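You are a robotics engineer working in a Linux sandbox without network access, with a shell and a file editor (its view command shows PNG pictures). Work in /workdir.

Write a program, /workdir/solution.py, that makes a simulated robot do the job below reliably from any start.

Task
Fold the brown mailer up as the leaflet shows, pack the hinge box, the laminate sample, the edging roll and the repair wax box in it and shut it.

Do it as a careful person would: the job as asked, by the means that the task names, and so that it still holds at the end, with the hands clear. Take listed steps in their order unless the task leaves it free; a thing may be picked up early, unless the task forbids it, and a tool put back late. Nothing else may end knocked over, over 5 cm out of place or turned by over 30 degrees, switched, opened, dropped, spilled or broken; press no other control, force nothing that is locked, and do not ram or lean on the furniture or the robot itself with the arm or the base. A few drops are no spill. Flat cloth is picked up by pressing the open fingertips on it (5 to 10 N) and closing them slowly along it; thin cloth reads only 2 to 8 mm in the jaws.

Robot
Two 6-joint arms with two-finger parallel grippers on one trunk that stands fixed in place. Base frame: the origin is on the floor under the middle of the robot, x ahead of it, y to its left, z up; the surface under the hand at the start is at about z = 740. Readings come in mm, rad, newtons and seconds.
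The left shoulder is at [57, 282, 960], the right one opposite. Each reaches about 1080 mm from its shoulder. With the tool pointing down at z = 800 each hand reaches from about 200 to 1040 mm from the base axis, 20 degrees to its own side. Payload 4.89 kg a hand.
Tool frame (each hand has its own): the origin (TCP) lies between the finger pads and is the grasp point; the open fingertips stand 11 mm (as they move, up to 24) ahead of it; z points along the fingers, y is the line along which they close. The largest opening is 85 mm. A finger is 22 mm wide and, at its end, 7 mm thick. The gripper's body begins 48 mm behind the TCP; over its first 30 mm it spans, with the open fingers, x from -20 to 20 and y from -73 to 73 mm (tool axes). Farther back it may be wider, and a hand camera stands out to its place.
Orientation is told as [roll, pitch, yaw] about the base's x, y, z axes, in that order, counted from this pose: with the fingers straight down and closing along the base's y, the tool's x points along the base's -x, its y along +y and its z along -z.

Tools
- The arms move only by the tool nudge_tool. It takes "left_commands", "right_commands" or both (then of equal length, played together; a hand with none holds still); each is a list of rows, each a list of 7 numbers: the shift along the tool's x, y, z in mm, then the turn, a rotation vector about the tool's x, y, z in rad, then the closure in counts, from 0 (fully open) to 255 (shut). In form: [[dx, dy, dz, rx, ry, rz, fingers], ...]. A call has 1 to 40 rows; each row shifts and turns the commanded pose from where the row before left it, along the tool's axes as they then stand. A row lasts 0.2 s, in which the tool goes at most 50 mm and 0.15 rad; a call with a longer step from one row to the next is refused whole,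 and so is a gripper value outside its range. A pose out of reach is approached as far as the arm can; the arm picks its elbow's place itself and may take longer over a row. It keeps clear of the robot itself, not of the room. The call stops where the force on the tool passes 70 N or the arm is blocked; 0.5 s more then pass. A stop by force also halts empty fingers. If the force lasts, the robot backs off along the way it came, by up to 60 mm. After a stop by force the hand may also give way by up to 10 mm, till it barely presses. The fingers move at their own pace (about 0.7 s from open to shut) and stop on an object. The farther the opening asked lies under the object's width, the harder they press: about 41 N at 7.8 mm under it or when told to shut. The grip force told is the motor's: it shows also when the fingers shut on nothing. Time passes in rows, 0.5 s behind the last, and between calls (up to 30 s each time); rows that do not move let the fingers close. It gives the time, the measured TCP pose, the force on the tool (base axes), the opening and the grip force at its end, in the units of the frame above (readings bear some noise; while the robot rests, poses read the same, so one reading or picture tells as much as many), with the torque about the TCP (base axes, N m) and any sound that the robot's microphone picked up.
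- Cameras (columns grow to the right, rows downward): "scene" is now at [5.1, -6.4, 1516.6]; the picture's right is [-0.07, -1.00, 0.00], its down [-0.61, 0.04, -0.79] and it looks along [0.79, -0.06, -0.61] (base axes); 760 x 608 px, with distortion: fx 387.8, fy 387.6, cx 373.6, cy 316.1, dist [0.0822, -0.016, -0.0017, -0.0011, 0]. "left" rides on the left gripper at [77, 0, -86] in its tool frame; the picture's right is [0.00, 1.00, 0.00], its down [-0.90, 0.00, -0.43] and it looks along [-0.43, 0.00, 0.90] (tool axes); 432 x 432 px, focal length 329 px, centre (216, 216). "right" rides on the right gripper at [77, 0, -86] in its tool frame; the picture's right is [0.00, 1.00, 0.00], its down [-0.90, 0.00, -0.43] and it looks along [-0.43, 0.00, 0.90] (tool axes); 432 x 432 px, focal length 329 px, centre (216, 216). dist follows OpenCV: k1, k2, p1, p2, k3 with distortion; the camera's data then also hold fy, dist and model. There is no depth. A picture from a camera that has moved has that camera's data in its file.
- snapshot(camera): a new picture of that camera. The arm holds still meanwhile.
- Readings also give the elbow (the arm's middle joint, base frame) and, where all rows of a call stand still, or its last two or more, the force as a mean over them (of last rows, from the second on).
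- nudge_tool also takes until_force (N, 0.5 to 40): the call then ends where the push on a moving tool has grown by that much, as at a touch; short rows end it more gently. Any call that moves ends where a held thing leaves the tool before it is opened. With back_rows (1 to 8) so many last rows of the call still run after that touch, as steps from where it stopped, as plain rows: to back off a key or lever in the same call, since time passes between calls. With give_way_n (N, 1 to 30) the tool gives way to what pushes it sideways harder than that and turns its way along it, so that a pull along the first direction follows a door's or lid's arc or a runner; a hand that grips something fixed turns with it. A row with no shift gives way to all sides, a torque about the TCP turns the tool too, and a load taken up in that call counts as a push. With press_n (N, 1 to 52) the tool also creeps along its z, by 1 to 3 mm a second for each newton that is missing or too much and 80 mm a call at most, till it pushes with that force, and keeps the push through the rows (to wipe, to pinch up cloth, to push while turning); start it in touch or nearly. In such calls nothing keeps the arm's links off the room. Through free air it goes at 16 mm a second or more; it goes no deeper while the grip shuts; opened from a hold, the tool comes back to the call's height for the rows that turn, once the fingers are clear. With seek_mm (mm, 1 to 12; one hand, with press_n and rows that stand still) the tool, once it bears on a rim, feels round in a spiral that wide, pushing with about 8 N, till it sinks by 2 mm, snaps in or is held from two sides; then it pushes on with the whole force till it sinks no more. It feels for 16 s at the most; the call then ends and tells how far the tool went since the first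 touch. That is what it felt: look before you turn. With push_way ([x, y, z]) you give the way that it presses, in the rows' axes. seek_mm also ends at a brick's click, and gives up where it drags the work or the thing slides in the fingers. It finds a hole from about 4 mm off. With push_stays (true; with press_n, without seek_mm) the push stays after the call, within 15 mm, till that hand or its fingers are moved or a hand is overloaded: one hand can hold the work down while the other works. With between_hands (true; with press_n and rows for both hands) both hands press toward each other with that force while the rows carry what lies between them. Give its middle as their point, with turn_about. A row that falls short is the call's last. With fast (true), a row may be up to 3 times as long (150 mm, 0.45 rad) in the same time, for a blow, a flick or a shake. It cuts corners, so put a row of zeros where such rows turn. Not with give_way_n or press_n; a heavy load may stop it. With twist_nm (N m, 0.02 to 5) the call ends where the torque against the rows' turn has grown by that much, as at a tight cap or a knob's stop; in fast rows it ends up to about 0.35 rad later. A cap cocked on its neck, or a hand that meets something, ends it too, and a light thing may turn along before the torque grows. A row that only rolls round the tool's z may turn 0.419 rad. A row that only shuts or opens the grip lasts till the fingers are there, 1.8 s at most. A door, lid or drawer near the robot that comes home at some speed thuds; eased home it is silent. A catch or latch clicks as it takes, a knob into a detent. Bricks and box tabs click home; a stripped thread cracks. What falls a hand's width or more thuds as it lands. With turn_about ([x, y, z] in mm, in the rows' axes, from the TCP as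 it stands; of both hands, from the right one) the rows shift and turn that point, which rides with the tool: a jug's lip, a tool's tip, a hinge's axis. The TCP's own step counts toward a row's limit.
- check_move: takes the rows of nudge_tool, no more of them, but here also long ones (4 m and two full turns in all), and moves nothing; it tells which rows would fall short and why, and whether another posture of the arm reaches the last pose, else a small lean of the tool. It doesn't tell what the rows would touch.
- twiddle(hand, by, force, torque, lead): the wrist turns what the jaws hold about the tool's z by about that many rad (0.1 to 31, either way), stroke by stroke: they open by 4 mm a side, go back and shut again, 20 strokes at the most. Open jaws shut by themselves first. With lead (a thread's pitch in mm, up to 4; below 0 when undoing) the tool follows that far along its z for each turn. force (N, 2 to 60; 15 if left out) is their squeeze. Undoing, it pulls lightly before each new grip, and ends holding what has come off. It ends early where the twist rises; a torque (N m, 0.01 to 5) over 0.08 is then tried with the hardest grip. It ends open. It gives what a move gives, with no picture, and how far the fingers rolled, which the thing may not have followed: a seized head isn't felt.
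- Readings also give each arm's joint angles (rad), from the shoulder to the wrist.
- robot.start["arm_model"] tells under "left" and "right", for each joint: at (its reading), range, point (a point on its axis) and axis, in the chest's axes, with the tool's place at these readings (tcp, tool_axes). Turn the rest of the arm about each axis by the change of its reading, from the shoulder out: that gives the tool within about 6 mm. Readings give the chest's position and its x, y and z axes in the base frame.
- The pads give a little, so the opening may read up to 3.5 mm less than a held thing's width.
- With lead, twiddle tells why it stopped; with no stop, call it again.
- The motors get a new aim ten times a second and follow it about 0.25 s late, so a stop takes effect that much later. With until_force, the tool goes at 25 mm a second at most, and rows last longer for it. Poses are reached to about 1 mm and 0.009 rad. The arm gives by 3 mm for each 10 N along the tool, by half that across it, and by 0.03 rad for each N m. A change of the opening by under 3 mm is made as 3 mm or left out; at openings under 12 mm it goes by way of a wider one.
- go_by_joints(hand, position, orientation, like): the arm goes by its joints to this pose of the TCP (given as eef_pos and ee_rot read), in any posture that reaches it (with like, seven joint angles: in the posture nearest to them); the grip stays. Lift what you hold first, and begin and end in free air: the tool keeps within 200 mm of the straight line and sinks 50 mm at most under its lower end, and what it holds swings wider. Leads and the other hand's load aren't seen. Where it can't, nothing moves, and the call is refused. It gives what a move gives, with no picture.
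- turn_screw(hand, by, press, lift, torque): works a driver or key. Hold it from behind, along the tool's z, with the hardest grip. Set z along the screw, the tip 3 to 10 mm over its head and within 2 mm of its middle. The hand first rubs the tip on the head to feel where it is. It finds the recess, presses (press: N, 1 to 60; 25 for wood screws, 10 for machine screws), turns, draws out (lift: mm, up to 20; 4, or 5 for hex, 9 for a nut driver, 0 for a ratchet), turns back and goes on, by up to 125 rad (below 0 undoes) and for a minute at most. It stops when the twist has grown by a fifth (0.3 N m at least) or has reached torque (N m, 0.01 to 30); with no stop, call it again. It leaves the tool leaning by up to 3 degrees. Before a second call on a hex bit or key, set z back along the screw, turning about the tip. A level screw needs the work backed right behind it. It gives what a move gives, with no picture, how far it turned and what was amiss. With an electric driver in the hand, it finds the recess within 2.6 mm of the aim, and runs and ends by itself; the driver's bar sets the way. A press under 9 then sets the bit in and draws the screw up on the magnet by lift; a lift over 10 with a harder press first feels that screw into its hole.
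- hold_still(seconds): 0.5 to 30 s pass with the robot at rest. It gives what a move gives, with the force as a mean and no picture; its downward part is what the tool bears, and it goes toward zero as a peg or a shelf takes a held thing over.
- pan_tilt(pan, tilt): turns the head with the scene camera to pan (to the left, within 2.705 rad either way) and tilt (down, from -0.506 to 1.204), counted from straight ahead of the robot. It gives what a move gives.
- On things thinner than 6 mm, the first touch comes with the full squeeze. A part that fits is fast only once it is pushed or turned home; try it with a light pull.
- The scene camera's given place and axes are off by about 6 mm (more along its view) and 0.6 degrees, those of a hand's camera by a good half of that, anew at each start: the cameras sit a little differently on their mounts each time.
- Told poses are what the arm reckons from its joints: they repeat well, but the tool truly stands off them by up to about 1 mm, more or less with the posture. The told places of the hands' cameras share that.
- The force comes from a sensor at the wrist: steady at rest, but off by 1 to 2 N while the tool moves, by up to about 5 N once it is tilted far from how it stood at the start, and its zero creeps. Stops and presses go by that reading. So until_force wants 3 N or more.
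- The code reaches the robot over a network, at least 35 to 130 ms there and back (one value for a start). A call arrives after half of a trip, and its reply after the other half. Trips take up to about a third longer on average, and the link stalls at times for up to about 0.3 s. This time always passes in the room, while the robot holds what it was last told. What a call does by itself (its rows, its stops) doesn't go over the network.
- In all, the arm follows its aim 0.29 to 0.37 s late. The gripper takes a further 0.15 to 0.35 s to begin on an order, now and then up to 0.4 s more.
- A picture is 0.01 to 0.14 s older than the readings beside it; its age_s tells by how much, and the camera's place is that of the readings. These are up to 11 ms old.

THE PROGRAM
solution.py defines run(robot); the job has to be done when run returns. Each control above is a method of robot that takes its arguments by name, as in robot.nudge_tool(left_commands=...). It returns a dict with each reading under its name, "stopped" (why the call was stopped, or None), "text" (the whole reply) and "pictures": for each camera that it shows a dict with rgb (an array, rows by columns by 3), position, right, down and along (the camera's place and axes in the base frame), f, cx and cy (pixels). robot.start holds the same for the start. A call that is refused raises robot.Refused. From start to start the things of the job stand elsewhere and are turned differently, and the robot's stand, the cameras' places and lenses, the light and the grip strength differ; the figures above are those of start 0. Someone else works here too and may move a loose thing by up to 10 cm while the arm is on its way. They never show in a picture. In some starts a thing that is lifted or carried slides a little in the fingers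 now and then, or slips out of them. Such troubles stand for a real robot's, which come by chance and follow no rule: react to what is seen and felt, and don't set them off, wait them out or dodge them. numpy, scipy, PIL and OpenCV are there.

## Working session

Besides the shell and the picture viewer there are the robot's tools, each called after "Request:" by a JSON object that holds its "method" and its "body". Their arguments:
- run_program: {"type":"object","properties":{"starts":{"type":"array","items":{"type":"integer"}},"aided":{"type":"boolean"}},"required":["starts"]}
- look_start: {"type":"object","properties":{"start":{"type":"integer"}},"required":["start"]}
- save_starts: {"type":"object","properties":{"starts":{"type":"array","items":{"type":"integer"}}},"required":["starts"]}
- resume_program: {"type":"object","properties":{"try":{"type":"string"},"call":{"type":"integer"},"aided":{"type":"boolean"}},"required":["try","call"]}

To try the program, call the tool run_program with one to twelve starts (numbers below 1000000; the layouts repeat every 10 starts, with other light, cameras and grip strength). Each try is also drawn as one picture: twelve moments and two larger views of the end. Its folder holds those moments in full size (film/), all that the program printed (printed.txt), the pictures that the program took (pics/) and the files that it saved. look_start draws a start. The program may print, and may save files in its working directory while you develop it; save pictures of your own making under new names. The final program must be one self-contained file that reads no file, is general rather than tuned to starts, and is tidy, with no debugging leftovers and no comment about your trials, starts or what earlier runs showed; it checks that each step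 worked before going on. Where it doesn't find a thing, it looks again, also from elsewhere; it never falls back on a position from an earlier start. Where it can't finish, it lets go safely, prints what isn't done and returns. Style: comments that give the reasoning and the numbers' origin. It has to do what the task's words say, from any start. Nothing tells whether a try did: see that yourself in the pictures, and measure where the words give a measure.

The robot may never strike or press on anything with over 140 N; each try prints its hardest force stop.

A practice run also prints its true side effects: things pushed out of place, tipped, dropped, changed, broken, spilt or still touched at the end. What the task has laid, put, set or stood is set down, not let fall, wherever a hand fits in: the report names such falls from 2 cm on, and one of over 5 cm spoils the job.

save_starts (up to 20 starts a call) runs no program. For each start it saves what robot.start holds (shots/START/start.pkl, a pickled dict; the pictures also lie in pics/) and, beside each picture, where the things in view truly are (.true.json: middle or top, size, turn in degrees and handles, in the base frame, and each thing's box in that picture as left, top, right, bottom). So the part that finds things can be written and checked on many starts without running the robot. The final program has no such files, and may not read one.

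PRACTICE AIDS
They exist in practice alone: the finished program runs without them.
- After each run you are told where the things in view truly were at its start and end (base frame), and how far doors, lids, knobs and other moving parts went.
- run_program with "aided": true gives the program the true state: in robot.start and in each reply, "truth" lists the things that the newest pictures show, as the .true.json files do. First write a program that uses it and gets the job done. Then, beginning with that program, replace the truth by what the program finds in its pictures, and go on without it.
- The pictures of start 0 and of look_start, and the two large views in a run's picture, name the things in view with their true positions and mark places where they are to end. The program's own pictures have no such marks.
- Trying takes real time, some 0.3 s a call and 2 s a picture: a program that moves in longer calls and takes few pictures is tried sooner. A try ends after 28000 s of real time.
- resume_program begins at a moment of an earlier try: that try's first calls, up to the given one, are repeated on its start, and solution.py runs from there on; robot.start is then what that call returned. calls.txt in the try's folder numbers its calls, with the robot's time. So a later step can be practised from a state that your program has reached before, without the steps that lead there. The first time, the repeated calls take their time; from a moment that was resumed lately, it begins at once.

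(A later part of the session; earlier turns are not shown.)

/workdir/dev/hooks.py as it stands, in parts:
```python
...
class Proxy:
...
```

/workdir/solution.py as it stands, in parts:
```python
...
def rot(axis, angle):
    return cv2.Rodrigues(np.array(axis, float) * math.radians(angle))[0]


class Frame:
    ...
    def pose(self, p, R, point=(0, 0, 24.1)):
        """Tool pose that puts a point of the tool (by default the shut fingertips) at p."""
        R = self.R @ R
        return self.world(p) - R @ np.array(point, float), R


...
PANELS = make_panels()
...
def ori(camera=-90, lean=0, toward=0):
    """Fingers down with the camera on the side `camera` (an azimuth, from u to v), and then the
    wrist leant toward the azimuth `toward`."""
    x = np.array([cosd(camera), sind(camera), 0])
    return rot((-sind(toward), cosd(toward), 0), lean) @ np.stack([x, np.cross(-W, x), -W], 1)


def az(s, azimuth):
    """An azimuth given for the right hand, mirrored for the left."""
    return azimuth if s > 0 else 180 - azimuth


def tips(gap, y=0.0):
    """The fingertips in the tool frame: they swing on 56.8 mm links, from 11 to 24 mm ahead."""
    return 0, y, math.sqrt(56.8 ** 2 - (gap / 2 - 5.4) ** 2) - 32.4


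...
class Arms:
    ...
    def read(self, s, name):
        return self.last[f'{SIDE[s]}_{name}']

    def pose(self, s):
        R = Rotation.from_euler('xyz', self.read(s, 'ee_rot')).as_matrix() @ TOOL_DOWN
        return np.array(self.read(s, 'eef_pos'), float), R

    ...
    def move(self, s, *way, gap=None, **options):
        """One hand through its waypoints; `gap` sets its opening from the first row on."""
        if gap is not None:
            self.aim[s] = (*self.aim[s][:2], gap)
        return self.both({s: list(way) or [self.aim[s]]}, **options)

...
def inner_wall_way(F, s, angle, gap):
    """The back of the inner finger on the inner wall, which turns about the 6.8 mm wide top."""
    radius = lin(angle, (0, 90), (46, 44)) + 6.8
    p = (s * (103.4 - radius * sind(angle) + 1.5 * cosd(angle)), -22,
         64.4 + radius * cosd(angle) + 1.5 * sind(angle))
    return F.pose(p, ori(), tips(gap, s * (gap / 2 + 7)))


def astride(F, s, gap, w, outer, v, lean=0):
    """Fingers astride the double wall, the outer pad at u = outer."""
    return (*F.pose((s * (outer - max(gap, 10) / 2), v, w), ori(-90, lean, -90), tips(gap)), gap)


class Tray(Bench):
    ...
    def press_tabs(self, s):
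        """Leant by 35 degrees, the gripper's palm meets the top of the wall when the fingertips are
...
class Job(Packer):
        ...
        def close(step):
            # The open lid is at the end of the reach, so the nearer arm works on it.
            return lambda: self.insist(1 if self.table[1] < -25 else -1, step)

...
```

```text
truly, at the end (base frame, mm): brown mailer middle [711.0, 19.0, 741.0], turned -84.0 degrees; brown mailer left wall top middle [701.0, 118.0, 804.0], turned to 91.5 degrees (shut 90.0, open 0.0); brown mailer right wall top middle [721.0, -81.0, 804.0], turned to 91.7 degrees (shut 90.0, open 0.0); brown mailer left outer wall middle [701.0, 122.0, 773.0], turned to 89.6 degrees (shut 90.0, open 0.0); brown mailer right outer wall middle [721.0, -84.0, 773.0], turned to 89.6 degrees (shut 90.0, open 0.0); brown mailer left lid wing middle [703.0, 109.0, 779.0], turned to 92.1 degrees (shut 90.0, open 0.0); brown mailer left inner wall middle [702.0, 115.0, 773.0], turned to 87.8 degrees (shut 90.0, open 0.0); brown mailer right lid wing middle [720.0, -73.0, 779.0], turned to 90.7 degrees (shut 90.0, open 0.0); brown mailer right inner wall middle [721.0, -77.0, 773.0], turned to 87.7 degrees (shut 90.0, open 0.0); brown mailer lid middle [712.0, 19.0, 802.0], turned to 91.3 degrees (shut 90.0, open 0.0); brown mailer tuck flap middle [650.0, 13.0, 772.0], turned to 88.3 degrees (shut 90.0, open 0.0); brown mailer front wall middle [647.0, 12.0, 773.0], turned to 89.5 degrees (shut 90.0, open 0.0); brown mailer back wall middle [774.0, 25.0, 773.0], turned to 90.8 degrees (shut 90.0, open 0.0)
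truly, parts that move: brown mailer left front ear turns from 90 (shut) to 0 (open) degrees: -0 at the start, -78.9 to 158.2 on the way, 89.6 at the end; brown mailer right inner wall turns from 90 (shut) to 0 (open) degrees: 0 at the start, 0 to 105.3 on the way, 87.7 at the end; brown mailer left wall top turns from 90 (shut) to 0 (open) degrees: 0 at the start, 0 to 94.1 on the way, 91.5 at the end; brown mailer left inner wall turns from 90 (shut) to 0 (open) degrees: 0 at the start, 0 to 112.3 on the way, 87.8 at the end; brown mailer left outer wall turns from 90 (shut) to 0 (open) degrees: 0 at the start, 0 to 90.4 on the way, 89.6 at the end; brown mailer right wall top turns from 90 (shut) to 0 (open) degrees: 0 at the start, 0 to 93.9 on the way, 91.7 at the end; brown mailer front wall turns from 90 (shut) to 0 (open) degrees: 0 at the start, -1.9 to 161.7 on the way, 89.5 at the end; brown mailer right outer wall turns from 90 (shut) to 0 (open) degrees: 0 at the start, 0 to 90.5 on the way, 89.6 at the end
The mailer is folded, packed and shut.

start 55: the program ran to its end; ended at 758 s after 421 calls; force stops 0; side effects: none; picture: runs/064_start55/film.png
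truly, at the start (base frame, mm): brown mailer middle [734.0, -28.0, 741.0], turned -91.0 degrees; hinge box middle [767.0, 327.0, 749.0], turned 34.0 degrees; brown mailer inside top [738.0, -28.0, 743.0], turned -91.0 degrees; laminate sample middle [781.0, -321.0, 749.0], turned -92.0 degrees; edging roll middle [647.0, -285.0, 749.0], turned 45.0 degrees; repair wax box middle [648.0, 302.0, 748.0], turned -20.0 degrees; brown mailer left inner wall middle [736.0, 176.0, 741.0], turned to 0.0 degrees (shut 90.0, open 0.0); brown mailer left front ear middle [641.0, 102.0, 741.0], turned to -0.0 degrees (shut 90.0, open 0.0); brown mailer left wall top middle [736.0, 142.0, 741.0], turned to 0.0 degrees (shut 90.0, open 0.0); brown mailer left outer wall middle [735.0, 107.0, 741.0], turned to 0.0 degrees (shut 90.0, open 0.0); brown mailer right inner wall middle [731.0, -232.0, 741.0], turned to 0.0 degrees (shut 90.0, open 0.0); brown mailer right wall top middle [732.0, -198.0, 741.0], turned to 0.0 degrees (shut 90.0, open 0.0); brown mailer right outer wall middle [732.0, -163.0, 741.0], turned to 0.0 degrees (shut 90.0, open 0.0); brown mailer left back ear middle [829.0, 99.0, 741.0], turned to 0.0 degrees (shut 90.0, open 0.0); brown mailer right front ear middle [638.0, -156.0, 741.0], turned to -0.0 degrees (shut 90.0, open 0.0); brown mailer front wall middle [638.0, -27.0, 741.0], turned to 0.0 degrees (shut 90.0, open 0.0)
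truly, at the end (base frame, mm): brown mailer middle [654.0, 20.0, 741.0], turned -90.0 degrees; brown mailer left wall top middle [653.0, 120.0, 804.0], turned to 92.8 degrees (shut 90.0, open 0.0); brown mailer right wall top middle [654.0, -80.0, 804.0], turned to 91.7 degrees (shut 90.0, open 0.0); brown mailer left outer wall middle [653.0, 123.0, 773.0], turned to 89.6 degrees (shut 90.0, open 0.0); brown mailer right outer wall middle [654.0, -84.0, 773.0], turned to 89.6 degrees (shut 90.0, open 0.0); brown mailer left lid wing middle [653.0, 111.0, 779.0], turned to 93.1 degrees (shut 90.0, open 0.0); brown mailer left inner wall middle [653.0, 116.0, 773.0], turned to 86.5 degrees (shut 90.0, open 0.0); brown mailer right lid wing middle [655.0, -71.0, 779.0], turned to 92.6 degrees (shut 90.0, open 0.0); brown mailer right inner wall middle [654.0, -77.0, 773.0], turned to 87.7 degrees (shut 90.0, open 0.0); brown mailer lid middle [654.0, 20.0, 802.0], turned to 91.3 degrees (shut 90.0, open 0.0); brown mailer tuck flap middle [592.0, 19.0, 772.0], turned to 88.3 degrees (shut 90.0, open 0.0); brown mailer front wall middle [589.0, 19.0, 773.0], turned to 89.5 degrees (shut 90.0, open 0.0); brown mailer back wall middle [717.0, 20.0, 773.0], turned to 90.8 degrees (shut 90.0, open 0.0); leaflet middle [1052.0, 395.0, 873.0], turned -91.0 degrees
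truly, parts that move: brown mailer left inner wall turns from 90 (shut) to 0 (open) degrees: 0 at the start, 0 to 103.2 on the way, 86.5 at the end; brown mailer left front ear turns from 90 (shut) to 0 (open) degrees: -0 at the start, -78.9 to 159.8 on the way, 89.6 at the end; brown mailer left wall top turns from 90 (shut) to 0 (open) degrees: 0 at the start, 0 to 94.5 on the way, 92.8 at the end; brown mailer left outer wall turns from 90 (shut) to 0 (open) degrees: 0 at the start, 0 to 90.4 on the way, 89.6 at the end; brown mailer right inner wall turns from 90 (shut) to 0 (open) degrees: 0 at the start, 0 to 109.1 on the way, 87.7 at the end; brown mailer right wall top turns from 90 (shut) to 0 (open) degrees: 0 at the start, 0 to 94 on the way, 91.7 at the end; brown mailer right outer wall turns from 90 (shut) to 0 (open) degrees: 0 at the start, 0 to 90.4 on the way, 89.6 at the end; brown mailer left back ear turns from 90 (shut) to 0 (open) degrees: 0 at the start, -78.9 to 157.9 on the way, 89.6 at the end
The mailer is folded, packed and shut.

start 56: the program ran to its end; ended at 778 s after 421 calls; force stops 0; side effects: none; picture: runs/064_start56/film.png
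truly, at the start (base frame, mm): brown mailer middle [717.0, 27.0, 741.0], turned -103.0 degrees; hinge box middle [700.0, 378.0, 749.0], turned 67.0 degrees; brown mailer inside top [721.0, 26.0, 743.0], turned -103.0 degrees; laminate sample middle [778.0, -335.0, 749.0], turned 136.0 degrees; edging roll middle [846.0, -241.0, 749.0], turned 57.0 degrees; repair wax box middle [884.0, 230.0, 748.0], turned 13.0 degrees; brown mailer left front ear middle [655.0, 173.0, 741.0], turned to -0.0 degrees (shut 90.0, open 0.0); brown mailer left inner wall middle [764.0, 225.0, 741.0], turned to 0.0 degrees (shut 90.0, open 0.0); brown mailer left wall top middle [756.0, 192.0, 741.0], turned to 0.0 degrees (shut 90.0, open 0.0); brown mailer left outer wall middle [748.0, 158.0, 741.0], turned to 0.0 degrees (shut 90.0, open 0.0); brown mailer right inner wall middle [670.0, -172.0, 741.0], turned to 0.0 degrees (shut 90.0, open 0.0); brown mailer right wall top middle [678.0, -139.0, 741.0], turned to 0.0 degrees (shut 90.0, open 0.0); brown mailer front wall middle [624.0, 49.0, 741.0], turned to 0.0 degrees (shut 90.0, open 0.0); brown mailer right outer wall middle [686.0, -105.0, 741.0], turned to 0.0 degrees (shut 90.0, open 0.0); brown mailer left back ear middle [838.0, 130.0, 741.0], turned to 0.0 degrees (shut 90.0, open 0.0); brown mailer right back ear middle [779.0, -120.0, 741.0], turned to 0.0 degrees (shut 90.0, open 0.0)
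truly, at the end (base frame, mm): brown mailer middle [653.0, 26.0, 741.0], turned -90.0 degrees; brown mailer right wall top middle [654.0, -75.0, 804.0], turned to 92.3 degrees (shut 90.0, open 0.0); brown mailer left wall top middle [653.0, 126.0, 804.0], turned to 91.5 degrees (shut 90.0, open 0.0); brown mailer right outer wall middle [654.0, -78.0, 773.0], turned to 89.6 degrees (shut 90.0, open 0.0); brown mailer left outer wall middle [653.0, 129.0, 773.0], turned to 89.6 degrees (shut 90.0, open 0.0); brown mailer right inner wall middle [654.0, -71.0, 773.0], turned to 87.0 degrees (shut 90.0, open 0.0); brown mailer right lid wing middle [654.0, -65.0, 779.0], turned to 94.1 degrees (shut 90.0, open 0.0); brown mailer left lid wing middle [653.0, 117.0, 779.0], turned to 92.2 degrees (shut 90.0, open 0.0); brown mailer left inner wall middle [653.0, 122.0, 773.0], turned to 87.9 degrees (shut 90.0, open 0.0); brown mailer lid middle [654.0, 26.0, 802.0], turned to 91.2 degrees (shut 90.0, open 0.0); brown mailer tuck flap middle [592.0, 25.0, 772.0], turned to 88.4 degrees (shut 90.0, open 0.0); brown mailer front wall middle [589.0, 25.0, 773.0], turned to 89.5 degrees (shut 90.0, open 0.0); brown mailer back wall middle [717.0, 26.0, 773.0], turned to 90.9 degrees (shut 90.0, open 0.0); leaflet middle [1053.0, 398.0, 873.0], turned -91.0 degrees
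truly, parts that move: brown mailer left front ear turns from 90 (shut) to 0 (open) degrees: -0 at the start, -78.9 to 160.7 on the way, 89.6 at the end; brown mailer left inner wall turns from 90 (shut) to 0 (open) degrees: 0 at the start, 0 to 111.9 on the way, 87.9 at the end; brown mailer left wall top turns from 90 (shut) to 0 (open) degrees: 0 at the start, 0 to 94.1 on the way, 91.5 at the end; brown mailer left outer wall turns from 90 (shut) to 0 (open) degrees: 0 at the start, 0 to 90.4 on the way, 89.6 at the end; brown mailer right inner wall turns from 90 (shut) to 0 (open) degrees: 0 at the start, 0 to 104 on the way, 87 at the end; brown mailer right wall top turns from 90 (shut) to 0 (open) degrees: 0 at the start, 0 to 94 on the way, 92.3 at the end; brown mailer front wall turns from 90 (shut) to 0 (open) degrees: 0 at the start, -2 to 161.7 on the way, 89.5 at the end; brown mailer right outer wall turns from 90 (shut) to 0 (open) degrees: 0 at the start, 0 to 90.4 on the way, 89.6 at the end
The mailer is folded, packed and shut.

start 57: the program ran to its end; ended at 294 s after 151 calls; force stops 1, the hardest at 90 N; side effects: none; picture: runs/064_start57/film.png
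truly, at the start (base frame, mm): brown mailer middle [734.0, 18.0, 741.0], turned -83.0 degrees; hinge box middle [859.0, 376.0, 749.0], turned -54.0 degrees; brown mailer inside top [738.0, 19.0, 743.0], turned -83.0 degrees; laminate sample middle [687.0, -276.0, 749.0], turned 160.0 degrees; edging roll middle [808.0, -338.0, 749.0], turned 38.0 degrees; repair wax box middle [718.0, 317.0, 748.0], turned -7.0 degrees; brown mailer right front ear middle [656.0, -121.0, 741.0], turned to -0.0 degrees (shut 90.0, open 0.0); brown mailer right inner wall middle [758.0, -185.0, 741.0], turned to 0.0 degrees (shut 90.0, open 0.0); brown mailer right wall top middle [754.0, -151.0, 741.0], turned to 0.0 degrees (shut 90.0, open 0.0); brown mailer left inner wall middle [710.0, 221.0, 741.0], turned to 0.0 degrees (shut 90.0, open 0.0); brown mailer right outer wall middle [750.0, -116.0, 741.0], turned to 0.0 degrees (shut 90.0, open 0.0); brown mailer left wall top middle [714.0, 187.0, 741.0], turned to 0.0 degrees (shut 90.0, open 0.0); brown mailer left outer wall middle [718.0, 152.0, 741.0], turned to 0.0 degrees (shut 90.0, open 0.0); brown mailer left front ear middle [625.0, 135.0, 741.0], turned to -0.0 degrees (shut 90.0, open 0.0); brown mailer left back ear middle [812.0, 157.0, 741.0], turned to 0.0 degrees (shut 90.0, open 0.0); brown mailer front wall middle [639.0, 7.0, 741.0], turned to 0.0 degrees (shut 90.0, open 0.0)
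truly, at the end (base frame, mm): brown mailer middle [613.0, 24.0, 741.0], turned -88.0 degrees; hinge box middle [859.0, 376.0, 749.0], turned -54.0 degrees; brown mailer inside top [617.0, 24.0, 743.0], turned -88.0 degrees; laminate sample middle [687.0, -276.0, 749.0], turned 160.0 degrees; edging roll middle [808.0, -338.0, 749.0], turned 38.0 degrees; repair wax box middle [718.0, 317.0, 748.0], turned -7.0 degrees; brown mailer tuck flap middle [729.0, 27.0, 948.0], turned to -0.0 degrees (shut 90.0, open 0.0); brown mailer lid middle [698.0, 26.0, 863.0], turned to -21.3 degrees (shut 90.0, open 0.0); brown mailer left lid wing middle [694.0, 142.0, 864.0], turned to 1.4 degrees (shut 90.0, open 0.0); brown mailer right lid wing middle [689.0, -86.0, 869.0], turned to 33.2 degrees (shut 90.0, open 0.0); brown mailer left wall top middle [610.0, 124.0, 804.0], turned to 92.8 degrees (shut 90.0, open 0.0); brown mailer left inner wall middle [610.0, 120.0, 773.0], turned to 86.6 degrees (shut 90.0, open 0.0); brown mailer left outer wall middle [610.0, 127.0, 773.0], turned to 89.6 degrees (shut 90.0, open 0.0); brown mailer left front ear middle [575.0, 123.0, 771.0], turned to 89.6 degrees (shut 90.0, open 0.0); brown mailer back wall middle [676.0, 26.0, 773.0], turned to 90.8 degrees (shut 90.0, open 0.0); brown mailer right back ear middle [651.0, -77.0, 771.0], turned to 86.3 degrees (shut 90.0, open 0.0)
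truly, parts that move: brown mailer right front ear turns from 90 (shut) to 0 (open) degrees: -0 at the start, -75.9 to 158.5 on the way, 87.5 at the end; brown mailer right inner wall turns from 90 (shut) to 0 (open) degrees: 0 at the start, 0 to 0 on the way, 0 at the end; brown mailer right wall top turns from 90 (shut) to 0 (open) degrees: 0 at the start, 0 to 0 on the way, 0 at the end; brown mailer left inner wall turns from 90 (shut) to 0 (open) degrees: 0 at the start, 0 to 111.8 on the way, 86.6 at the end; brown mailer right outer wall turns from 90 (shut) to 0 (open) degrees: 0 at the start, 0 to 0 on the way, 0 at the end; brown mailer left wall top turns from 90 (shut) to 0 (open) degrees: 0 at the start, 0 to 92.8 on the way, 92.8 at the end; brown mailer left outer wall turns from 90 (shut) to 0 (open) degrees: 0 at the start, 0 to 90.3 on the way, 89.6 at the end; brown mailer left front ear turns from 90 (shut) to 0 (open) degrees: -0 at the start, -78.9 to 158 on the way, 89.6 at the end
Stopped: the arm was stopped: stopped in row 3 (left hand): the force on the tool passed its limit at 90 N (the readings are from after the stop); the commanded pose is now the measured one. Not done: lock the left side wall; hold the tray with the left hand; bend the right wing out of the way; lock the right side wall; pack the first thing; pack the second thing; pack the third thing; pack the fourth thing; fold the right wing; fold the left wing; fold the tuck flap; lower the lid; tuck the flap in and shut the lid

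start 58: the program ran to its end; ended at 894 s after 499 calls; force stops 0; side effects: none; picture: runs/064_start58/film.png
truly, at the start (base frame, mm): brown mailer middle [877.0, -80.0, 741.0], turned 132.0 degrees; hinge box middle [694.0, 195.0, 749.0], turned 69.0 degrees; brown mailer inside top [874.0, -83.0, 743.0], turned 132.0 degrees; laminate sample middle [847.0, -392.0, 749.0], turned -133.0 degrees; edging roll middle [740.0, -442.0, 749.0], turned 10.0 degrees; repair wax box middle [801.0, 174.0, 748.0], turned 15.0 degrees; brown mailer tuck flap middle [667.0, -266.0, 741.0], turned to -0.0 degrees (shut 90.0, open 0.0); brown mailer lid middle [735.0, -206.0, 741.0], turned to 0.0 degrees (shut 90.0, open 0.0); brown mailer left lid wing middle [810.0, -293.0, 741.0], turned to 0.0 degrees (shut 90.0, open 0.0); brown mailer right lid wing middle [657.0, -120.0, 741.0], turned to 0.0 degrees (shut 90.0, open 0.0); brown mailer right inner wall middle [741.0, 73.0, 741.0], turned to 0.0 degrees (shut 90.0, open 0.0); brown mailer right wall top middle [764.0, 47.0, 741.0], turned to 0.0 degrees (shut 90.0, open 0.0); brown mailer back wall middle [805.0, -144.0, 741.0], turned to -0.0 degrees (shut 90.0, open 0.0); brown mailer right back ear middle [721.0, -46.0, 741.0], turned to 0.0 degrees (shut 90.0, open 0.0); brown mailer right outer wall middle [787.0, 21.0, 741.0], turned to 0.0 degrees (shut 90.0, open 0.0); brown mailer left back ear middle [891.0, -239.0, 741.0], turned to 0.0 degrees (shut 90.0, open 0.0)
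truly, at the end (base frame, mm): brown mailer middle [652.0, -73.0, 741.0], turned -89.0 degrees; hinge box middle [686.0, -32.0, 752.0], turned -89.0 degrees; brown mailer inside top [656.0, -73.0, 743.0], turned -89.0 degrees; laminate sample middle [688.0, -118.0, 752.0], turned -89.0 degrees; edging roll middle [632.0, -106.0, 752.0], turned 13.0 degrees; repair wax box middle [631.0, -28.0, 751.0], turned 92.0 degrees; brown mailer right wall top middle [653.0, -173.0, 804.0], turned to 91.7 degrees (shut 90.0, open 0.0); brown mailer left wall top middle [651.0, 27.0, 804.0], turned to 90.9 degrees (shut 90.0, open 0.0); brown mailer right outer wall middle [653.0, -177.0, 773.0], turned to 89.6 degrees (shut 90.0, open 0.0); brown mailer left outer wall middle [651.0, 31.0, 773.0], turned to 89.6 degrees (shut 90.0, open 0.0); brown mailer right inner wall middle [653.0, -169.0, 773.0], turned to 87.6 degrees (shut 90.0, open 0.0); brown mailer right lid wing middle [653.0, -163.0, 779.0], turned to 94.0 degrees (shut 90.0, open 0.0); brown mailer left inner wall middle [651.0, 23.0, 773.0], turned to 88.4 degrees (shut 90.0, open 0.0); brown mailer left lid wing middle [651.0, 18.0, 779.0], turned to 93.4 degrees (shut 90.0, open 0.0); brown mailer lid middle [653.0, -73.0, 802.0], turned to 91.3 degrees (shut 90.0, open 0.0); brown mailer tuck flap middle [591.0, -74.0, 772.0], turned to 88.3 degrees (shut 90.0, open 0.0)
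truly, parts that move: brown mailer tuck flap turns from 90 (shut) to 0 (open) degrees: -0 at the start, -0 to 113 on the way, 88.3 at the end; brown mailer lid turns from 90 (shut) to 0 (open) degrees: 0 at the start, -52.7 to 91.3 on the way, 91.3 at the end; brown mailer left lid wing turns from 90 (shut) to 0 (open) degrees: 0 at the start, 0 to 161.3 on the way, 93.4 at the end; brown mailer right lid wing turns from 90 (shut) to 0 (open) degrees: 0 at the start, -16.9 to 162.6 on the way, 94 at the end; brown mailer right inner wall turns from 90 (shut) to 0 (open) degrees: 0 at the start, 0 to 108.3 on the way, 87.6 at the end; brown mailer right wall top turns from 90 (shut) to 0 (open) degrees: 0 at the start, 0 to 94.1 on the way, 91.7 at the end; brown mailer back wall turns from 90 (shut) to 0 (open) degrees: -0 at the start, -0.7 to 161.4 on the way, 90.8 at the end; brown mailer right back ear turns from 90 (shut) to 0 (open) degrees: 0 at the start, -78.9 to 158.1 on the way, 89.6 at the end
The mailer is folded, packed and shut.

start 59: the program ran to its end; ended at 907 s after 517 calls; force stops 0; side effects: none; picture: runs/064_start59/film.png
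truly, at the start (base frame, mm): brown mailer middle [774.0, -227.0, 741.0], turned 7.0 degrees; hinge box middle [718.0, 123.0, 749.0], turned -128.0 degrees; brown mailer inside top [773.0, -223.0, 743.0], turned 7.0 degrees; laminate sample middle [825.0, -482.0, 749.0], turned 9.0 degrees; edging roll middle [711.0, -457.0, 749.0], turned -171.0 degrees; repair wax box middle [764.0, 251.0, 748.0], turned 131.0 degrees; brown mailer left front ear middle [658.0, -337.0, 741.0], turned to -0.0 degrees (shut 90.0, open 0.0); brown mailer left wall top middle [605.0, -249.0, 741.0], turned to -0.0 degrees (shut 90.0, open 0.0); brown mailer left inner wall middle [571.0, -253.0, 741.0], turned to -0.0 degrees (shut 90.0, open 0.0); brown mailer left outer wall middle [640.0, -244.0, 741.0], turned to -0.0 degrees (shut 90.0, open 0.0); brown mailer front wall middle [786.0, -322.0, 741.0], turned to 0.0 degrees (shut 90.0, open 0.0); brown mailer tuck flap middle [738.0, 50.0, 741.0], turned to -0.0 degrees (shut 90.0, open 0.0); brown mailer left back ear middle [634.0, -150.0, 741.0], turned to 0.0 degrees (shut 90.0, open 0.0); brown mailer left lid wing middle [634.0, -53.0, 741.0], turned to 0.0 degrees (shut 90.0, open 0.0); brown mailer lid middle [749.0, -39.0, 741.0], turned to 0.0 degrees (shut 90.0, open 0.0); brown mailer back wall middle [761.0, -132.0, 741.0], turned to -0.0 degrees (shut 90.0, open 0.0)
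truly, at the end (base frame, mm): brown mailer middle [651.0, -133.0, 741.0], turned -88.0 degrees; hinge box middle [684.0, -94.0, 752.0], turned 92.0 degrees; brown mailer inside top [655.0, -132.0, 743.0], turned -88.0 degrees; laminate sample middle [688.0, -178.0, 752.0], turned 92.0 degrees; edging roll middle [630.0, -168.0, 752.0], turned -169.0 degrees; repair wax box middle [628.0, -89.0, 751.0], turned 93.0 degrees; brown mailer left wall top middle [648.0, -32.0, 804.0], turned to 91.2 degrees (shut 90.0, open 0.0); brown mailer right wall top middle [654.0, -233.0, 804.0], turned to 91.8 degrees (shut 90.0, open 0.0); brown mailer left outer wall middle [648.0, -29.0, 773.0], turned to 89.6 degrees (shut 90.0, open 0.0); brown mailer right outer wall middle [654.0, -236.0, 773.0], turned to 89.6 degrees (shut 90.0, open 0.0); brown mailer left lid wing middle [649.0, -42.0, 779.0], turned to 93.3 degrees (shut 90.0, open 0.0); brown mailer right lid wing middle [654.0, -224.0, 779.0], turned to 92.2 degrees (shut 90.0, open 0.0); brown mailer right inner wall middle [654.0, -229.0, 773.0], turned to 87.5 degrees (shut 90.0, open 0.0); brown mailer lid middle [652.0, -132.0, 802.0], turned to 91.3 degrees (shut 90.0, open 0.0); brown mailer tuck flap middle [590.0, -134.0, 772.0], turned to 88.3 degrees (shut 90.0, open 0.0); brown mailer front wall middle [587.0, -134.0, 773.0], turned to 89.6 degrees (shut 90.0, open 0.0)
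truly, parts that move: brown mailer left front ear turns from 90 (shut) to 0 (open) degrees: -0 at the start, -78.9 to 159.4 on the way, 89.6 at the end; brown mailer left wall top turns from 90 (shut) to 0 (open) degrees: -0 at the start, -0 to 93.7 on the way, 91.2 at the end; brown mailer left inner wall turns from 90 (shut) to 0 (open) degrees: -0 at the start, -0 to 110.3 on the way, 88.1 at the end; brown mailer left outer wall turns from 90 (shut) to 0 (open) degrees: -0 at the start, -0 to 90.4 on the way, 89.6 at the end; brown mailer front wall turns from 90 (shut) to 0 (open) degrees: 0 at the start, -1.8 to 161.6 on the way, 89.6 at the end; brown mailer tuck flap turns from 90 (shut) to 0 (open) degrees: -0 at the start, -0 to 111.6 on the way, 88.3 at the end; brown mailer left back ear turns from 90 (shut) to 0 (open) degrees: 0 at the start, -78.9 to 157.5 on the way, 89.5 at the end; brown mailer left lid wing turns from 90 (shut) to 0 (open) degrees: 0 at the start, 0 to 161.2 on the way, 93.3 at the end
The hinge box slipped out of the fingers.
The laminate sample slipped out of the fingers.
The mailer is folded, packed and shut.

start 63: the program ran to its end; ended at 792 s after 434 calls; force stops 0; side effects: none; picture: runs/064_start63/film.png
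truly, at the start (base frame, mm): brown mailer middle [749.0, -76.0, 741.0], turned -103.0 degrees; hinge box middle [742.0, 239.0, 749.0], turned -61.0 degrees; brown mailer inside top [753.0, -77.0, 743.0], turned -103.0 degrees; laminate sample middle [735.0, -385.0, 749.0], turned -33.0 degrees; edging roll middle [958.0, -440.0, 749.0], turned 101.0 degrees; repair wax box middle [966.0, 193.0, 748.0], turned 21.0 degrees; brown mailer left front ear middle [687.0, 71.0, 741.0], turned to -0.0 degrees (shut 90.0, open 0.0); brown mailer left wall top middle [788.0, 89.0, 741.0], turned to 0.0 degrees (shut 90.0, open 0.0); brown mailer left inner wall middle [796.0, 122.0, 741.0], turned to 0.0 degrees (shut 90.0, open 0.0); brown mailer left outer wall middle [780.0, 55.0, 741.0], turned to 0.0 degrees (shut 90.0, open 0.0); brown mailer front wall middle [656.0, -54.0, 741.0], turned to 0.0 degrees (shut 90.0, open 0.0); brown mailer right inner wall middle [702.0, -275.0, 741.0], turned to 0.0 degrees (shut 90.0, open 0.0); brown mailer right wall top middle [710.0, -242.0, 741.0], turned to 0.0 degrees (shut 90.0, open 0.0); brown mailer right front ear middle [627.0, -180.0, 741.0], turned to -0.0 degrees (shut 90.0, open 0.0); brown mailer right outer wall middle [718.0, -208.0, 741.0], turned to 0.0 degrees (shut 90.0, open 0.0); brown mailer left back ear middle [871.0, 27.0, 741.0], turned to 0.0 degrees (shut 90.0, open 0.0)
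truly, at the end (base frame, mm): brown mailer middle [707.0, -81.0, 741.0], turned -88.0 degrees; hinge box middle [738.0, -43.0, 752.0], turned -87.0 degrees; brown mailer inside top [711.0, -81.0, 743.0], turned -88.0 degrees; laminate sample middle [744.0, -123.0, 752.0], turned 93.0 degrees; edging roll middle [686.0, -115.0, 752.0], turned 106.0 degrees; repair wax box middle [685.0, -35.0, 751.0], turned 93.0 degrees; brown mailer left wall top middle [703.0, 19.0, 805.0], turned to 90.1 degrees (shut 90.0, open 0.0); brown mailer right wall top middle [710.0, -181.0, 804.0], turned to 92.4 degrees (shut 90.0, open 0.0); brown mailer left outer wall middle [703.0, 22.0, 773.0], turned to 89.6 degrees (shut 90.0, open 0.0); brown mailer right outer wall middle [711.0, -185.0, 773.0], turned to 89.6 degrees (shut 90.0, open 0.0); brown mailer left lid wing middle [703.0, 11.0, 779.0], turned to 90.2 degrees (shut 90.0, open 0.0); brown mailer right lid wing middle [710.0, -172.0, 779.0], turned to 93.3 degrees (shut 90.0, open 0.0); brown mailer right inner wall middle [710.0, -178.0, 773.0], turned to 87.0 degrees (shut 90.0, open 0.0); brown mailer lid middle [707.0, -81.0, 802.0], turned to 91.1 degrees (shut 90.0, open 0.0); brown mailer tuck flap middle [646.0, -84.0, 772.0], turned to 88.5 degrees (shut 90.0, open 0.0); brown mailer front wall middle [642.0, -84.0, 773.0], turned to 89.3 degrees (shut 90.0, open 0.0)
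truly, parts that move: brown mailer left front ear turns from 90 (shut) to 0 (open) degrees: -0 at the start, -78.9 to 158.9 on the way, 89.6 at the end; brown mailer left wall top turns from 90 (shut) to 0 (open) degrees: 0 at the start, 0 to 92.5 on the way, 90.1 at the end; brown mailer left inner wall turns from 90 (shut) to 0 (open) degrees: 0 at the start, 0 to 110.8 on the way, 89.3 at the end; brown mailer left outer wall turns from 90 (shut) to 0 (open) degrees: 0 at the start, 0 to 90.4 on the way, 89.6 at the end; brown mailer front wall turns from 90 (shut) to 0 (open) degrees: 0 at the start, -2.1 to 161.7 on the way, 89.3 at the end; brown mailer right inner wall turns from 90 (shut) to 0 (open) degrees: 0 at the start, 0 to 104.9 on the way, 87 at the end; brown mailer right wall top turns from 90 (shut) to 0 (open) degrees: 0 at the start, 0 to 94 on the way, 92.4 at the end; brown mailer right front ear turns from 90 (shut) to 0 (open) degrees: -0 at the start, -76.7 to 159 on the way, 89.6 at the end
The mailer is folded, packed and shut.
```

```bash
cd /workdir && tail -32 runs/064_start57/calls.txt | tr '\n' ';'; echo; ls runs/064_start57/pics | tail -6; ls runs/064_start57/film; grep -l "press_tabs" runs/059_*/log.txt | head -3; grep -h -A22 "roll_side.*g14\|roll_side.*g1[0-9]/" runs/059_start36/log.txt | cut -c1-200 | head -24
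```

```text
120 235.3 s nudge_tool;121 237.8 s nudge_tool;122 240.7 s nudge_tool;123 242.5 s nudge_tool;124 243.9 s nudge_tool;125 244.0 s snapshot;126 244.1 s snapshot;127 247.2 s nudge_tool;128 248.8 s nudge_tool;129 252.9 s nudge_tool;130 257.8 s nudge_tool;131 259.7 s nudge_tool;132 259.8 s snapshot;133 259.9 s snapshot;134 263.7 s nudge_tool;135 267.7 s nudge_tool;136 269.4 s nudge_tool;137 270.6 s nudge_tool;138 272.1 s nudge_tool;139 274.1 s nudge_tool;140 276.2 s nudge_tool;141 277.4 s nudge_tool;142 279.3 s nudge_tool;143 280.6 s nudge_tool;144 283.2 s nudge_tool;145 284.2 s nudge_tool;146 285.5 s nudge_tool;147 288.4 s nudge_tool;148 289.3 s nudge_tool;149 290.9 s nudge_tool;150 292.2 s nudge_tool;151 293.9 s nudge_tool;
149_scene.json
149_scene.png
156_left.json
156_left.png
157_scene.json
157_scene.png
00_0s.png
01_25s.png
02_51s.png
03_64s.png
04_86s.png
05_109s.png
06_136s.png
07_161s.png
08_190s.png
09_222s.png
10_258s.png
11_294s.png
174 roll_side:1273 L[-96,-8,18]F[6,-5,6]g18/15 R[21,14,4]F[2,-1,34] | [0,0,1]y0 bw=90 fw=91 lbe=90 lfe=90 liw=90 low=89 lwt=79 rbe=87 rfe=88
175 lower:1285 L[-98,9,21]F[-1,-2,0]g15/3 | [-1,2,1]y-1 bw=90 fw=91 lbe=90 lfe=90 liw=102 low=90 lwt=71 rbe=87 rfe=88 TEXT ['stopped in row 6 (left hand): the held thing left the tool; the commanded p
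176 lower:1285 R[21,15,3]F[4,6,33] | [-1,2,1]y-1 bw=90 fw=91 lbe=90 lfe=90 liw=102 low=90 lwt=72 rbe=87 rfe=88
177 lower:1285 L[-98,9,22]F[-1,1,-2]g15/2 R[21,15,3]F[4,6,33] | [-1,2,1]y-1 bw=90 fw=91 lbe=90 lfe=90 liw=102 low=90 lwt=72 rbe=87 rfe=88
178 lower:1285 L[-101,8,22]F[2,1,0]g10/4 R[21,15,3]F[4,5,33] | [-1,2,1]y-1 bw=90 fw=91 lbe=90 lfe=90 liw=109 low=90 lwt=71 rbe=87 rfe=88
179 lower:1285 L[-101,7,12]F[-1,-2,31]g10/4 R[21,15,3]F[4,7,31] | [-1,2,1]y-1 bw=90 fw=91 lbe=90 lfe=90 liw=89 low=90 lwt=91 rbe=87 rfe=88 TEXT ['heard: click,click']
180 lower:1285 L[-99,7,11]F[-5,-3,31]g15/0 R[21,14,3]F[4,7,31] | [-1,2,1]y-1 bw=90 fw=91 lbe=90 lfe=90 liw=87 low=90 lwt=94 rbe=87 rfe=88
181 lower:1285 L[-99,6,11]F[-5,-4,39]g15/0 R[21,14,3]F[4,7,31] | [-1,2,1]y-1 bw=90 fw=91 lbe=90 lfe=90 liw=86 low=90 lwt=94 rbe=87 rfe=88
182 lower:1285 L[-101,7,16]F[0,0,0]g10/5 R[21,14,3]F[4,5,33] | [-1,2,1]y-1 bw=90 fw=91 lbe=90 lfe=90 liw=88 low=90 lwt=93 rbe=87 rfe=88
183 lock_side:1312 L[-101,7,16]F[1,-1,-1]g24/0 R[21,14,3]F[4,5,32] | [-1,2,1]y-1 bw=90 fw=91 lbe=90 lfe=90 liw=88 low=90 lwt=92 rbe=87 rfe=88
184 lock_side:1313 L[-101,6,21]F[1,-1,-1]g24/0 R[21,14,3]F[4,5,32] | [-1,2,1]y-1 bw=90 fw=91 lbe=90 lfe=90 liw=88 low=90 lwt=92 rbe=87 rfe=88
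185 lock_side:1313 L[-100,7,116]F[0,0,-1]g24/0 R[21,14,3]F[4,5,33] | [-1,2,1]y-1 bw=90 fw=91 lfe=90 liw=88 low=90 lwt=92 rbe=87 rfe=88
186 stand_by:1127 L[-220,-11,161]F[0,0,0]g24/0 R[21,14,3]F[4,5,33] | [-1,2,1]y-1 bw=90 fw=91 lbe=90 liw=88 low=90 lwt=92 l=-20 rbe=87 rfe=88
188 t=356 ## look [229] frame err [-0.0, -1.1] 0.3 at [-5.3, -1.7] -0.2 bw=90/90 fw=92/91 liw=90/88 low=89/90 lwt=90/92 l=-22/-20 rbe=88/87 rfe=90/88
#### step swap2 after call 188
189 change_hands:1131 R[22,13,6]F[0,-1,-1] | [0,0,1]y-0 bw=90 fw=91 liw=88 low=90 lwt=92 l=-20 rbe=87 rfe=88 rlw=33
190 change_hands:1131 R[21,14,112]F[0,0,-1] | [0,0,1]y-0 bw=90 fw=91 liw=88 lwt=92 l=-20 rbe=87 rfe=88 rlw=33
191 stand_by:1127 R[219,-9,159]F[0,-1,-1] | [0,0,1]y-0 liw=88 low=90 lwt=92 rbe=87 rfe=88 rlw=33
192 hold_inside:1123 L[-45,11,121]F[0,0,0] | [0,0,1]y-0 bw=90 fw=91 liw=88 low=90 lwt=92 l=-20 rlw=33
193 press_base:1107 L[-21,10,14]F[0,0,1] | [0,0,1]y-0 bw=90 fw=91 liw=88 low=90 lwt=92 l=-20 rbe=87 rfe=88 rlw=33
194 press_base:1108 L[-20,11,3]F[-1,-2,32] | [0,0,1]y-0 bw=90 fw=91 liw=88 low=90 lwt=92 l=-20 rbe=87 rfe=88 rlw=33
196 t=368 ## look [290] frame err [0.1, -0.3] -0.4 at [-5.3, -2.6] -0.2 bw=91/90 fw=92/91 liw=90/88 low=90/90 lwt=90/92 l=-23/-20 rbe=88/87 rfe=90/88 rlw=35/33
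#### step wingb after call 196
--
```

```bash
cd /workdir && cat > dev/r57.py <<'E'

def run(robot):
    p=Proxy(robot); j=Job(p); p.job=j; s=-1; a=j.arms
    q,R=a.pose(s); F0=Frame(0,0,0); q0,R0=inner_wall_way(F0,s,90,55)
    Y=R@R0.T; yaw=math.degrees(math.atan2(Y[1,0],Y[0,0])); o=q-rot(W,yaw)@(q0-F0.o)
    j.state.update(dict.fromkeys(PANELS,0),x=o[0],y=o[1],yaw=yaw); F=j.frame; j.table=(o[0]-35,o[1])
    a.aim[s]=(*inner_wall_way(F,s,90,55),55)
    Q=ori(az(s,-60),15,az(s,185)); low=3+11*abs(Q[2,0])+7*abs(Q[2,1])
    a.aim[-s]=(*F.pose((-s*20,12-3.6,low-18),Q,tips(0)),0)
    print(o,yaw,robot.start['text'][:1500])
    a.clicks=0
    a.move(s, *[astride(F, s, *k) for k in ((55, 56, 111, -22), (55, 42, 108, -22), (45, 32, 106, -18), (36, 22, 106, -12),(28, 17, 106, -8), (20, 17, 105.5, -8), (14, 17, 105.5, -8))], step=5, rest=1)
    try: j.press_tabs(s)
    except Trouble as e: print(e)
    p.f.close(); print(open('log.txt').read())
E
cat src/*.py dev/hooks.py dev/r57.py > solution.py
```

```text
(no output)
```

Request:
{"method": "resume_program", "body": {"try": "064_start57", "call": 134, "aided": true}}

```text
start 57: the program ran to its end; ended at 288 s after 13 calls; force stops 0; side effects: spares mailer is still touched; spares mailer left side is still touched; spares mailer left roll is still touched; spares mailer left inner is still touched; picture: runs/065_start57/film.png
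truly, at the start (base frame, mm): brown mailer middle [734.0, 18.0, 741.0], turned -83.0 degrees; hinge box middle [859.0, 376.0, 749.0], turned -54.0 degrees; brown mailer inside top [738.0, 19.0, 743.0], turned -83.0 degrees; laminate sample middle [687.0, -276.0, 749.0], turned 160.0 degrees; edging roll middle [808.0, -338.0, 749.0], turned 38.0 degrees; repair wax box middle [718.0, 317.0, 748.0], turned -7.0 degrees; brown mailer right front ear middle [656.0, -121.0, 741.0], turned to -0.0 degrees (shut 90.0, open 0.0); brown mailer right inner wall middle [758.0, -185.0, 741.0], turned to 0.0 degrees (shut 90.0, open 0.0); brown mailer right wall top middle [754.0, -151.0, 741.0], turned to 0.0 degrees (shut 90.0, open 0.0); brown mailer left inner wall middle [710.0, 221.0, 741.0], turned to 0.0 degrees (shut 90.0, open 0.0); brown mailer right outer wall middle [750.0, -116.0, 741.0], turned to 0.0 degrees (shut 90.0, open 0.0); brown mailer left wall top middle [714.0, 187.0, 741.0], turned to 0.0 degrees (shut 90.0, open 0.0); brown mailer left outer wall middle [718.0, 152.0, 741.0], turned to 0.0 degrees (shut 90.0, open 0.0); brown mailer left front ear middle [625.0, 135.0, 741.0], turned to -0.0 degrees (shut 90.0, open 0.0); brown mailer left back ear middle [812.0, 157.0, 741.0], turned to 0.0 degrees (shut 90.0, open 0.0); brown mailer front wall middle [639.0, 7.0, 741.0], turned to 0.0 degrees (shut 90.0, open 0.0)
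truly, at the end (base frame, mm): brown mailer middle [613.0, 24.0, 741.0], turned -88.0 degrees; hinge box middle [859.0, 376.0, 749.0], turned -54.0 degrees; brown mailer inside top [617.0, 24.0, 743.0], turned -88.0 degrees; laminate sample middle [687.0, -276.0, 749.0], turned 160.0 degrees; repair wax box middle [718.0, 317.0, 748.0], turned -7.0 degrees; brown mailer left inner wall middle [610.0, 121.0, 773.0], turned to 86.3 degrees (shut 90.0, open 0.0); brown mailer left outer wall middle [610.0, 128.0, 773.0], turned to 89.6 degrees (shut 90.0, open 0.0); brown mailer left front ear middle [575.0, 123.0, 771.0], turned to 89.6 degrees (shut 90.0, open 0.0); brown mailer left wall top middle [610.0, 124.0, 804.0], turned to 94.1 degrees (shut 90.0, open 0.0); brown mailer left back ear middle [645.0, 125.0, 771.0], turned to 89.6 degrees (shut 90.0, open 0.0); brown mailer back wall middle [676.0, 26.0, 773.0], turned to 91.1 degrees (shut 90.0, open 0.0); brown mailer right back ear middle [650.0, -76.0, 771.0], turned to 86.3 degrees (shut 90.0, open 0.0); brown mailer front wall middle [549.0, 23.0, 773.0], turned to 91.2 degrees (shut 90.0, open 0.0); brown mailer right front ear middle [581.0, -78.0, 771.0], turned to 87.5 degrees (shut 90.0, open 0.0); brown mailer right outer wall middle [616.0, -111.0, 742.0], turned to 0.0 degrees (shut 90.0, open 0.0); brown mailer lid middle [697.0, 27.0, 863.0], turned to -21.2 degrees (shut 90.0, open 0.0)
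truly, parts that move: brown mailer right front ear turns from 90 (shut) to 0 (open) degrees: -0 at the start, -75.9 to 158.5 on the way, 87.5 at the end; brown mailer right inner wall turns from 90 (shut) to 0 (open) degrees: 0 at the start, 0 to 0 on the way, 0 at the end; brown mailer right wall top turns from 90 (shut) to 0 (open) degrees: 0 at the start, 0 to 0 on the way, 0 at the end; brown mailer left inner wall turns from 90 (shut) to 0 (open) degrees: 0 at the start, 0 to 111.9 on the way, 86.3 at the end; brown mailer right outer wall turns from 90 (shut) to 0 (open) degrees: 0 at the start, 0 to 0 on the way, 0 at the end; brown mailer left wall top turns from 90 (shut) to 0 (open) degrees: 0 at the start, 0 to 94.1 on the way, 94.1 at the end; brown mailer left outer wall turns from 90 (shut) to 0 (open) degrees: 0 at the start, 0 to 90.4 on the way, 89.6 at the end; brown mailer left front ear turns from 90 (shut) to 0 (open) degrees: -0 at the start, -78.9 to 158 on the way, 89.6 at the end
left_grip_force: 0.3
left_joint angles: [0.309, 0.511, 0.0, 1.799, 2.314, 1.569, 0.342]
left_elbow: [255.9, 349.9, 1330.8]
right_eef_pos: [625.3, -5.6, 766.4]
right_ee_rot: [0.255, 0.089, -0.478]
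right_wrist_force: [0.7, -2.5, 34.5]
right_wrist_torque: [0.12, -0.27, -0.01]
right_finger_gap: 0.0
right_grip_force: 16.1
right_joint angles: [0.358, 0.728, 0.0, 1.681, 2.541, 1.335, 0.862]
right_elbow: [321.8, -315.0, 1277.0]
left joints allow a turn about the tool's z of: [3.316, -2.618]
chest position: [-0.6, -0.2, 960.1]
chest axes: [[1.0, 0.0, 0.0008], [0.0, 1.0, 0.0], [-0.0008, 0.0, 1.0]]
head pan, tilt: [0.01, 0.785]
1 run:1851 L[-98,-9,15]F[3,-1,0]g14/3 R[24,12,3]F[3,1,34] | [0,-2,1]y0 bw=91 fw=91 lbe=90 lfe=90 liw=104 low=90 lwt=71 rbe=86 rfe=88
2 lower:1318 L[-98,-1,17]F[1,0,0]g14/2 | [0,-2,1]y0 bw=91 fw=91 lbe=90 lfe=90 liw=105 low=90 lwt=70 rbe=86 rfe=88 TEXT ['stopped in row 3 (left hand): the held thing left the tool; the commanded pose is now the measured one']
3 lower:1318 R[23,12,3]F[12,-4,34] | [0,-2,1]y0 bw=91 fw=91 lbe=90 lfe=90 liw=105 low=90 lwt=70 rbe=86 rfe=88
4 lower:1318 L[-98,7,23]F[-1,-2,0]g14/2 R[23,13,3]F[12,-3,34] | [0,-2,1]y0 bw=91 fw=91 lbe=90 lfe=90 liw=107 low=90 lwt=68 rbe=86 rfe=88
5 lower:1318 L[-100,8,22]F[-1,0,1]g10/8 R[23,13,3]F[12,-3,34] | [0,-1,1]y0 bw=91 fw=91 lbe=90 lfe=90 liw=112 low=90 lwt=68 rbe=86 rfe=88
6 lower:1318 L[-100,7,14]F[-4,-1,40]g10/4 R[23,13,3]F[11,-1,32] | [0,-1,1]y0 bw=91 fw=91 lbe=90 lfe=90 liw=110 low=90 lwt=70 rbe=86 rfe=88
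7 lower:1318 L[-99,6,13]F[-11,-1,38]g14/0 R[23,13,3]F[11,-1,32] | [0,-1,1]y0 bw=91 fw=91 lbe=90 lfe=90 liw=108 low=90 lwt=71 rbe=86 rfe=88
8 lower:1318 L[-98,7,22]F[-1,1,0]g15/1 R[23,13,3]F[11,-3,34] | [0,-1,1]y0 bw=91 fw=91 lbe=90 lfe=90 liw=110 low=90 lwt=70 rbe=86 rfe=88
9 lower:1318 L[-100,8,22]F[-1,3,2]g10/9 R[23,13,3]F[11,-3,34] | [0,-1,1]y0 bw=91 fw=91 lbe=90 lfe=90 liw=111 low=90 lwt=69 rbe=86 rfe=88
10 lower:1318 L[-100,7,14]F[-6,-2,67]g10/9 R[23,13,3]F[11,0,31] | [0,-1,1]y0 bw=91 fw=91 lbe=90 lfe=90 liw=109 low=90 lwt=71 rbe=86 rfe=88
11 lower:1318 L[-99,6,10]F[-9,-2,60]g15/0 R[23,13,3]F[11,0,31] | [0,-1,1]y0 bw=91 fw=91 lbe=90 lfe=90 liw=86 low=90 lwt=94 rbe=86 rfe=88 TEXT ['heard: click,click']
12 lower:1318 L[-98,6,11]F[-8,-1,44]g15/0 R[23,13,3]F[11,-1,32] | [0,-1,1]y0 bw=91 fw=91 lbe=90 lfe=90 liw=86 low=90 lwt=94 rbe=86 rfe=88
13 lower:1318 L[-101,6,12]F[1,4,-5]g10/13 R[23,13,3]F[13,-5,36] | [0,-1,1]y0 bw=91 fw=91 lbe=90 lfe=90 liw=86 low=90 lwt=94 rbe=86 rfe=88
```

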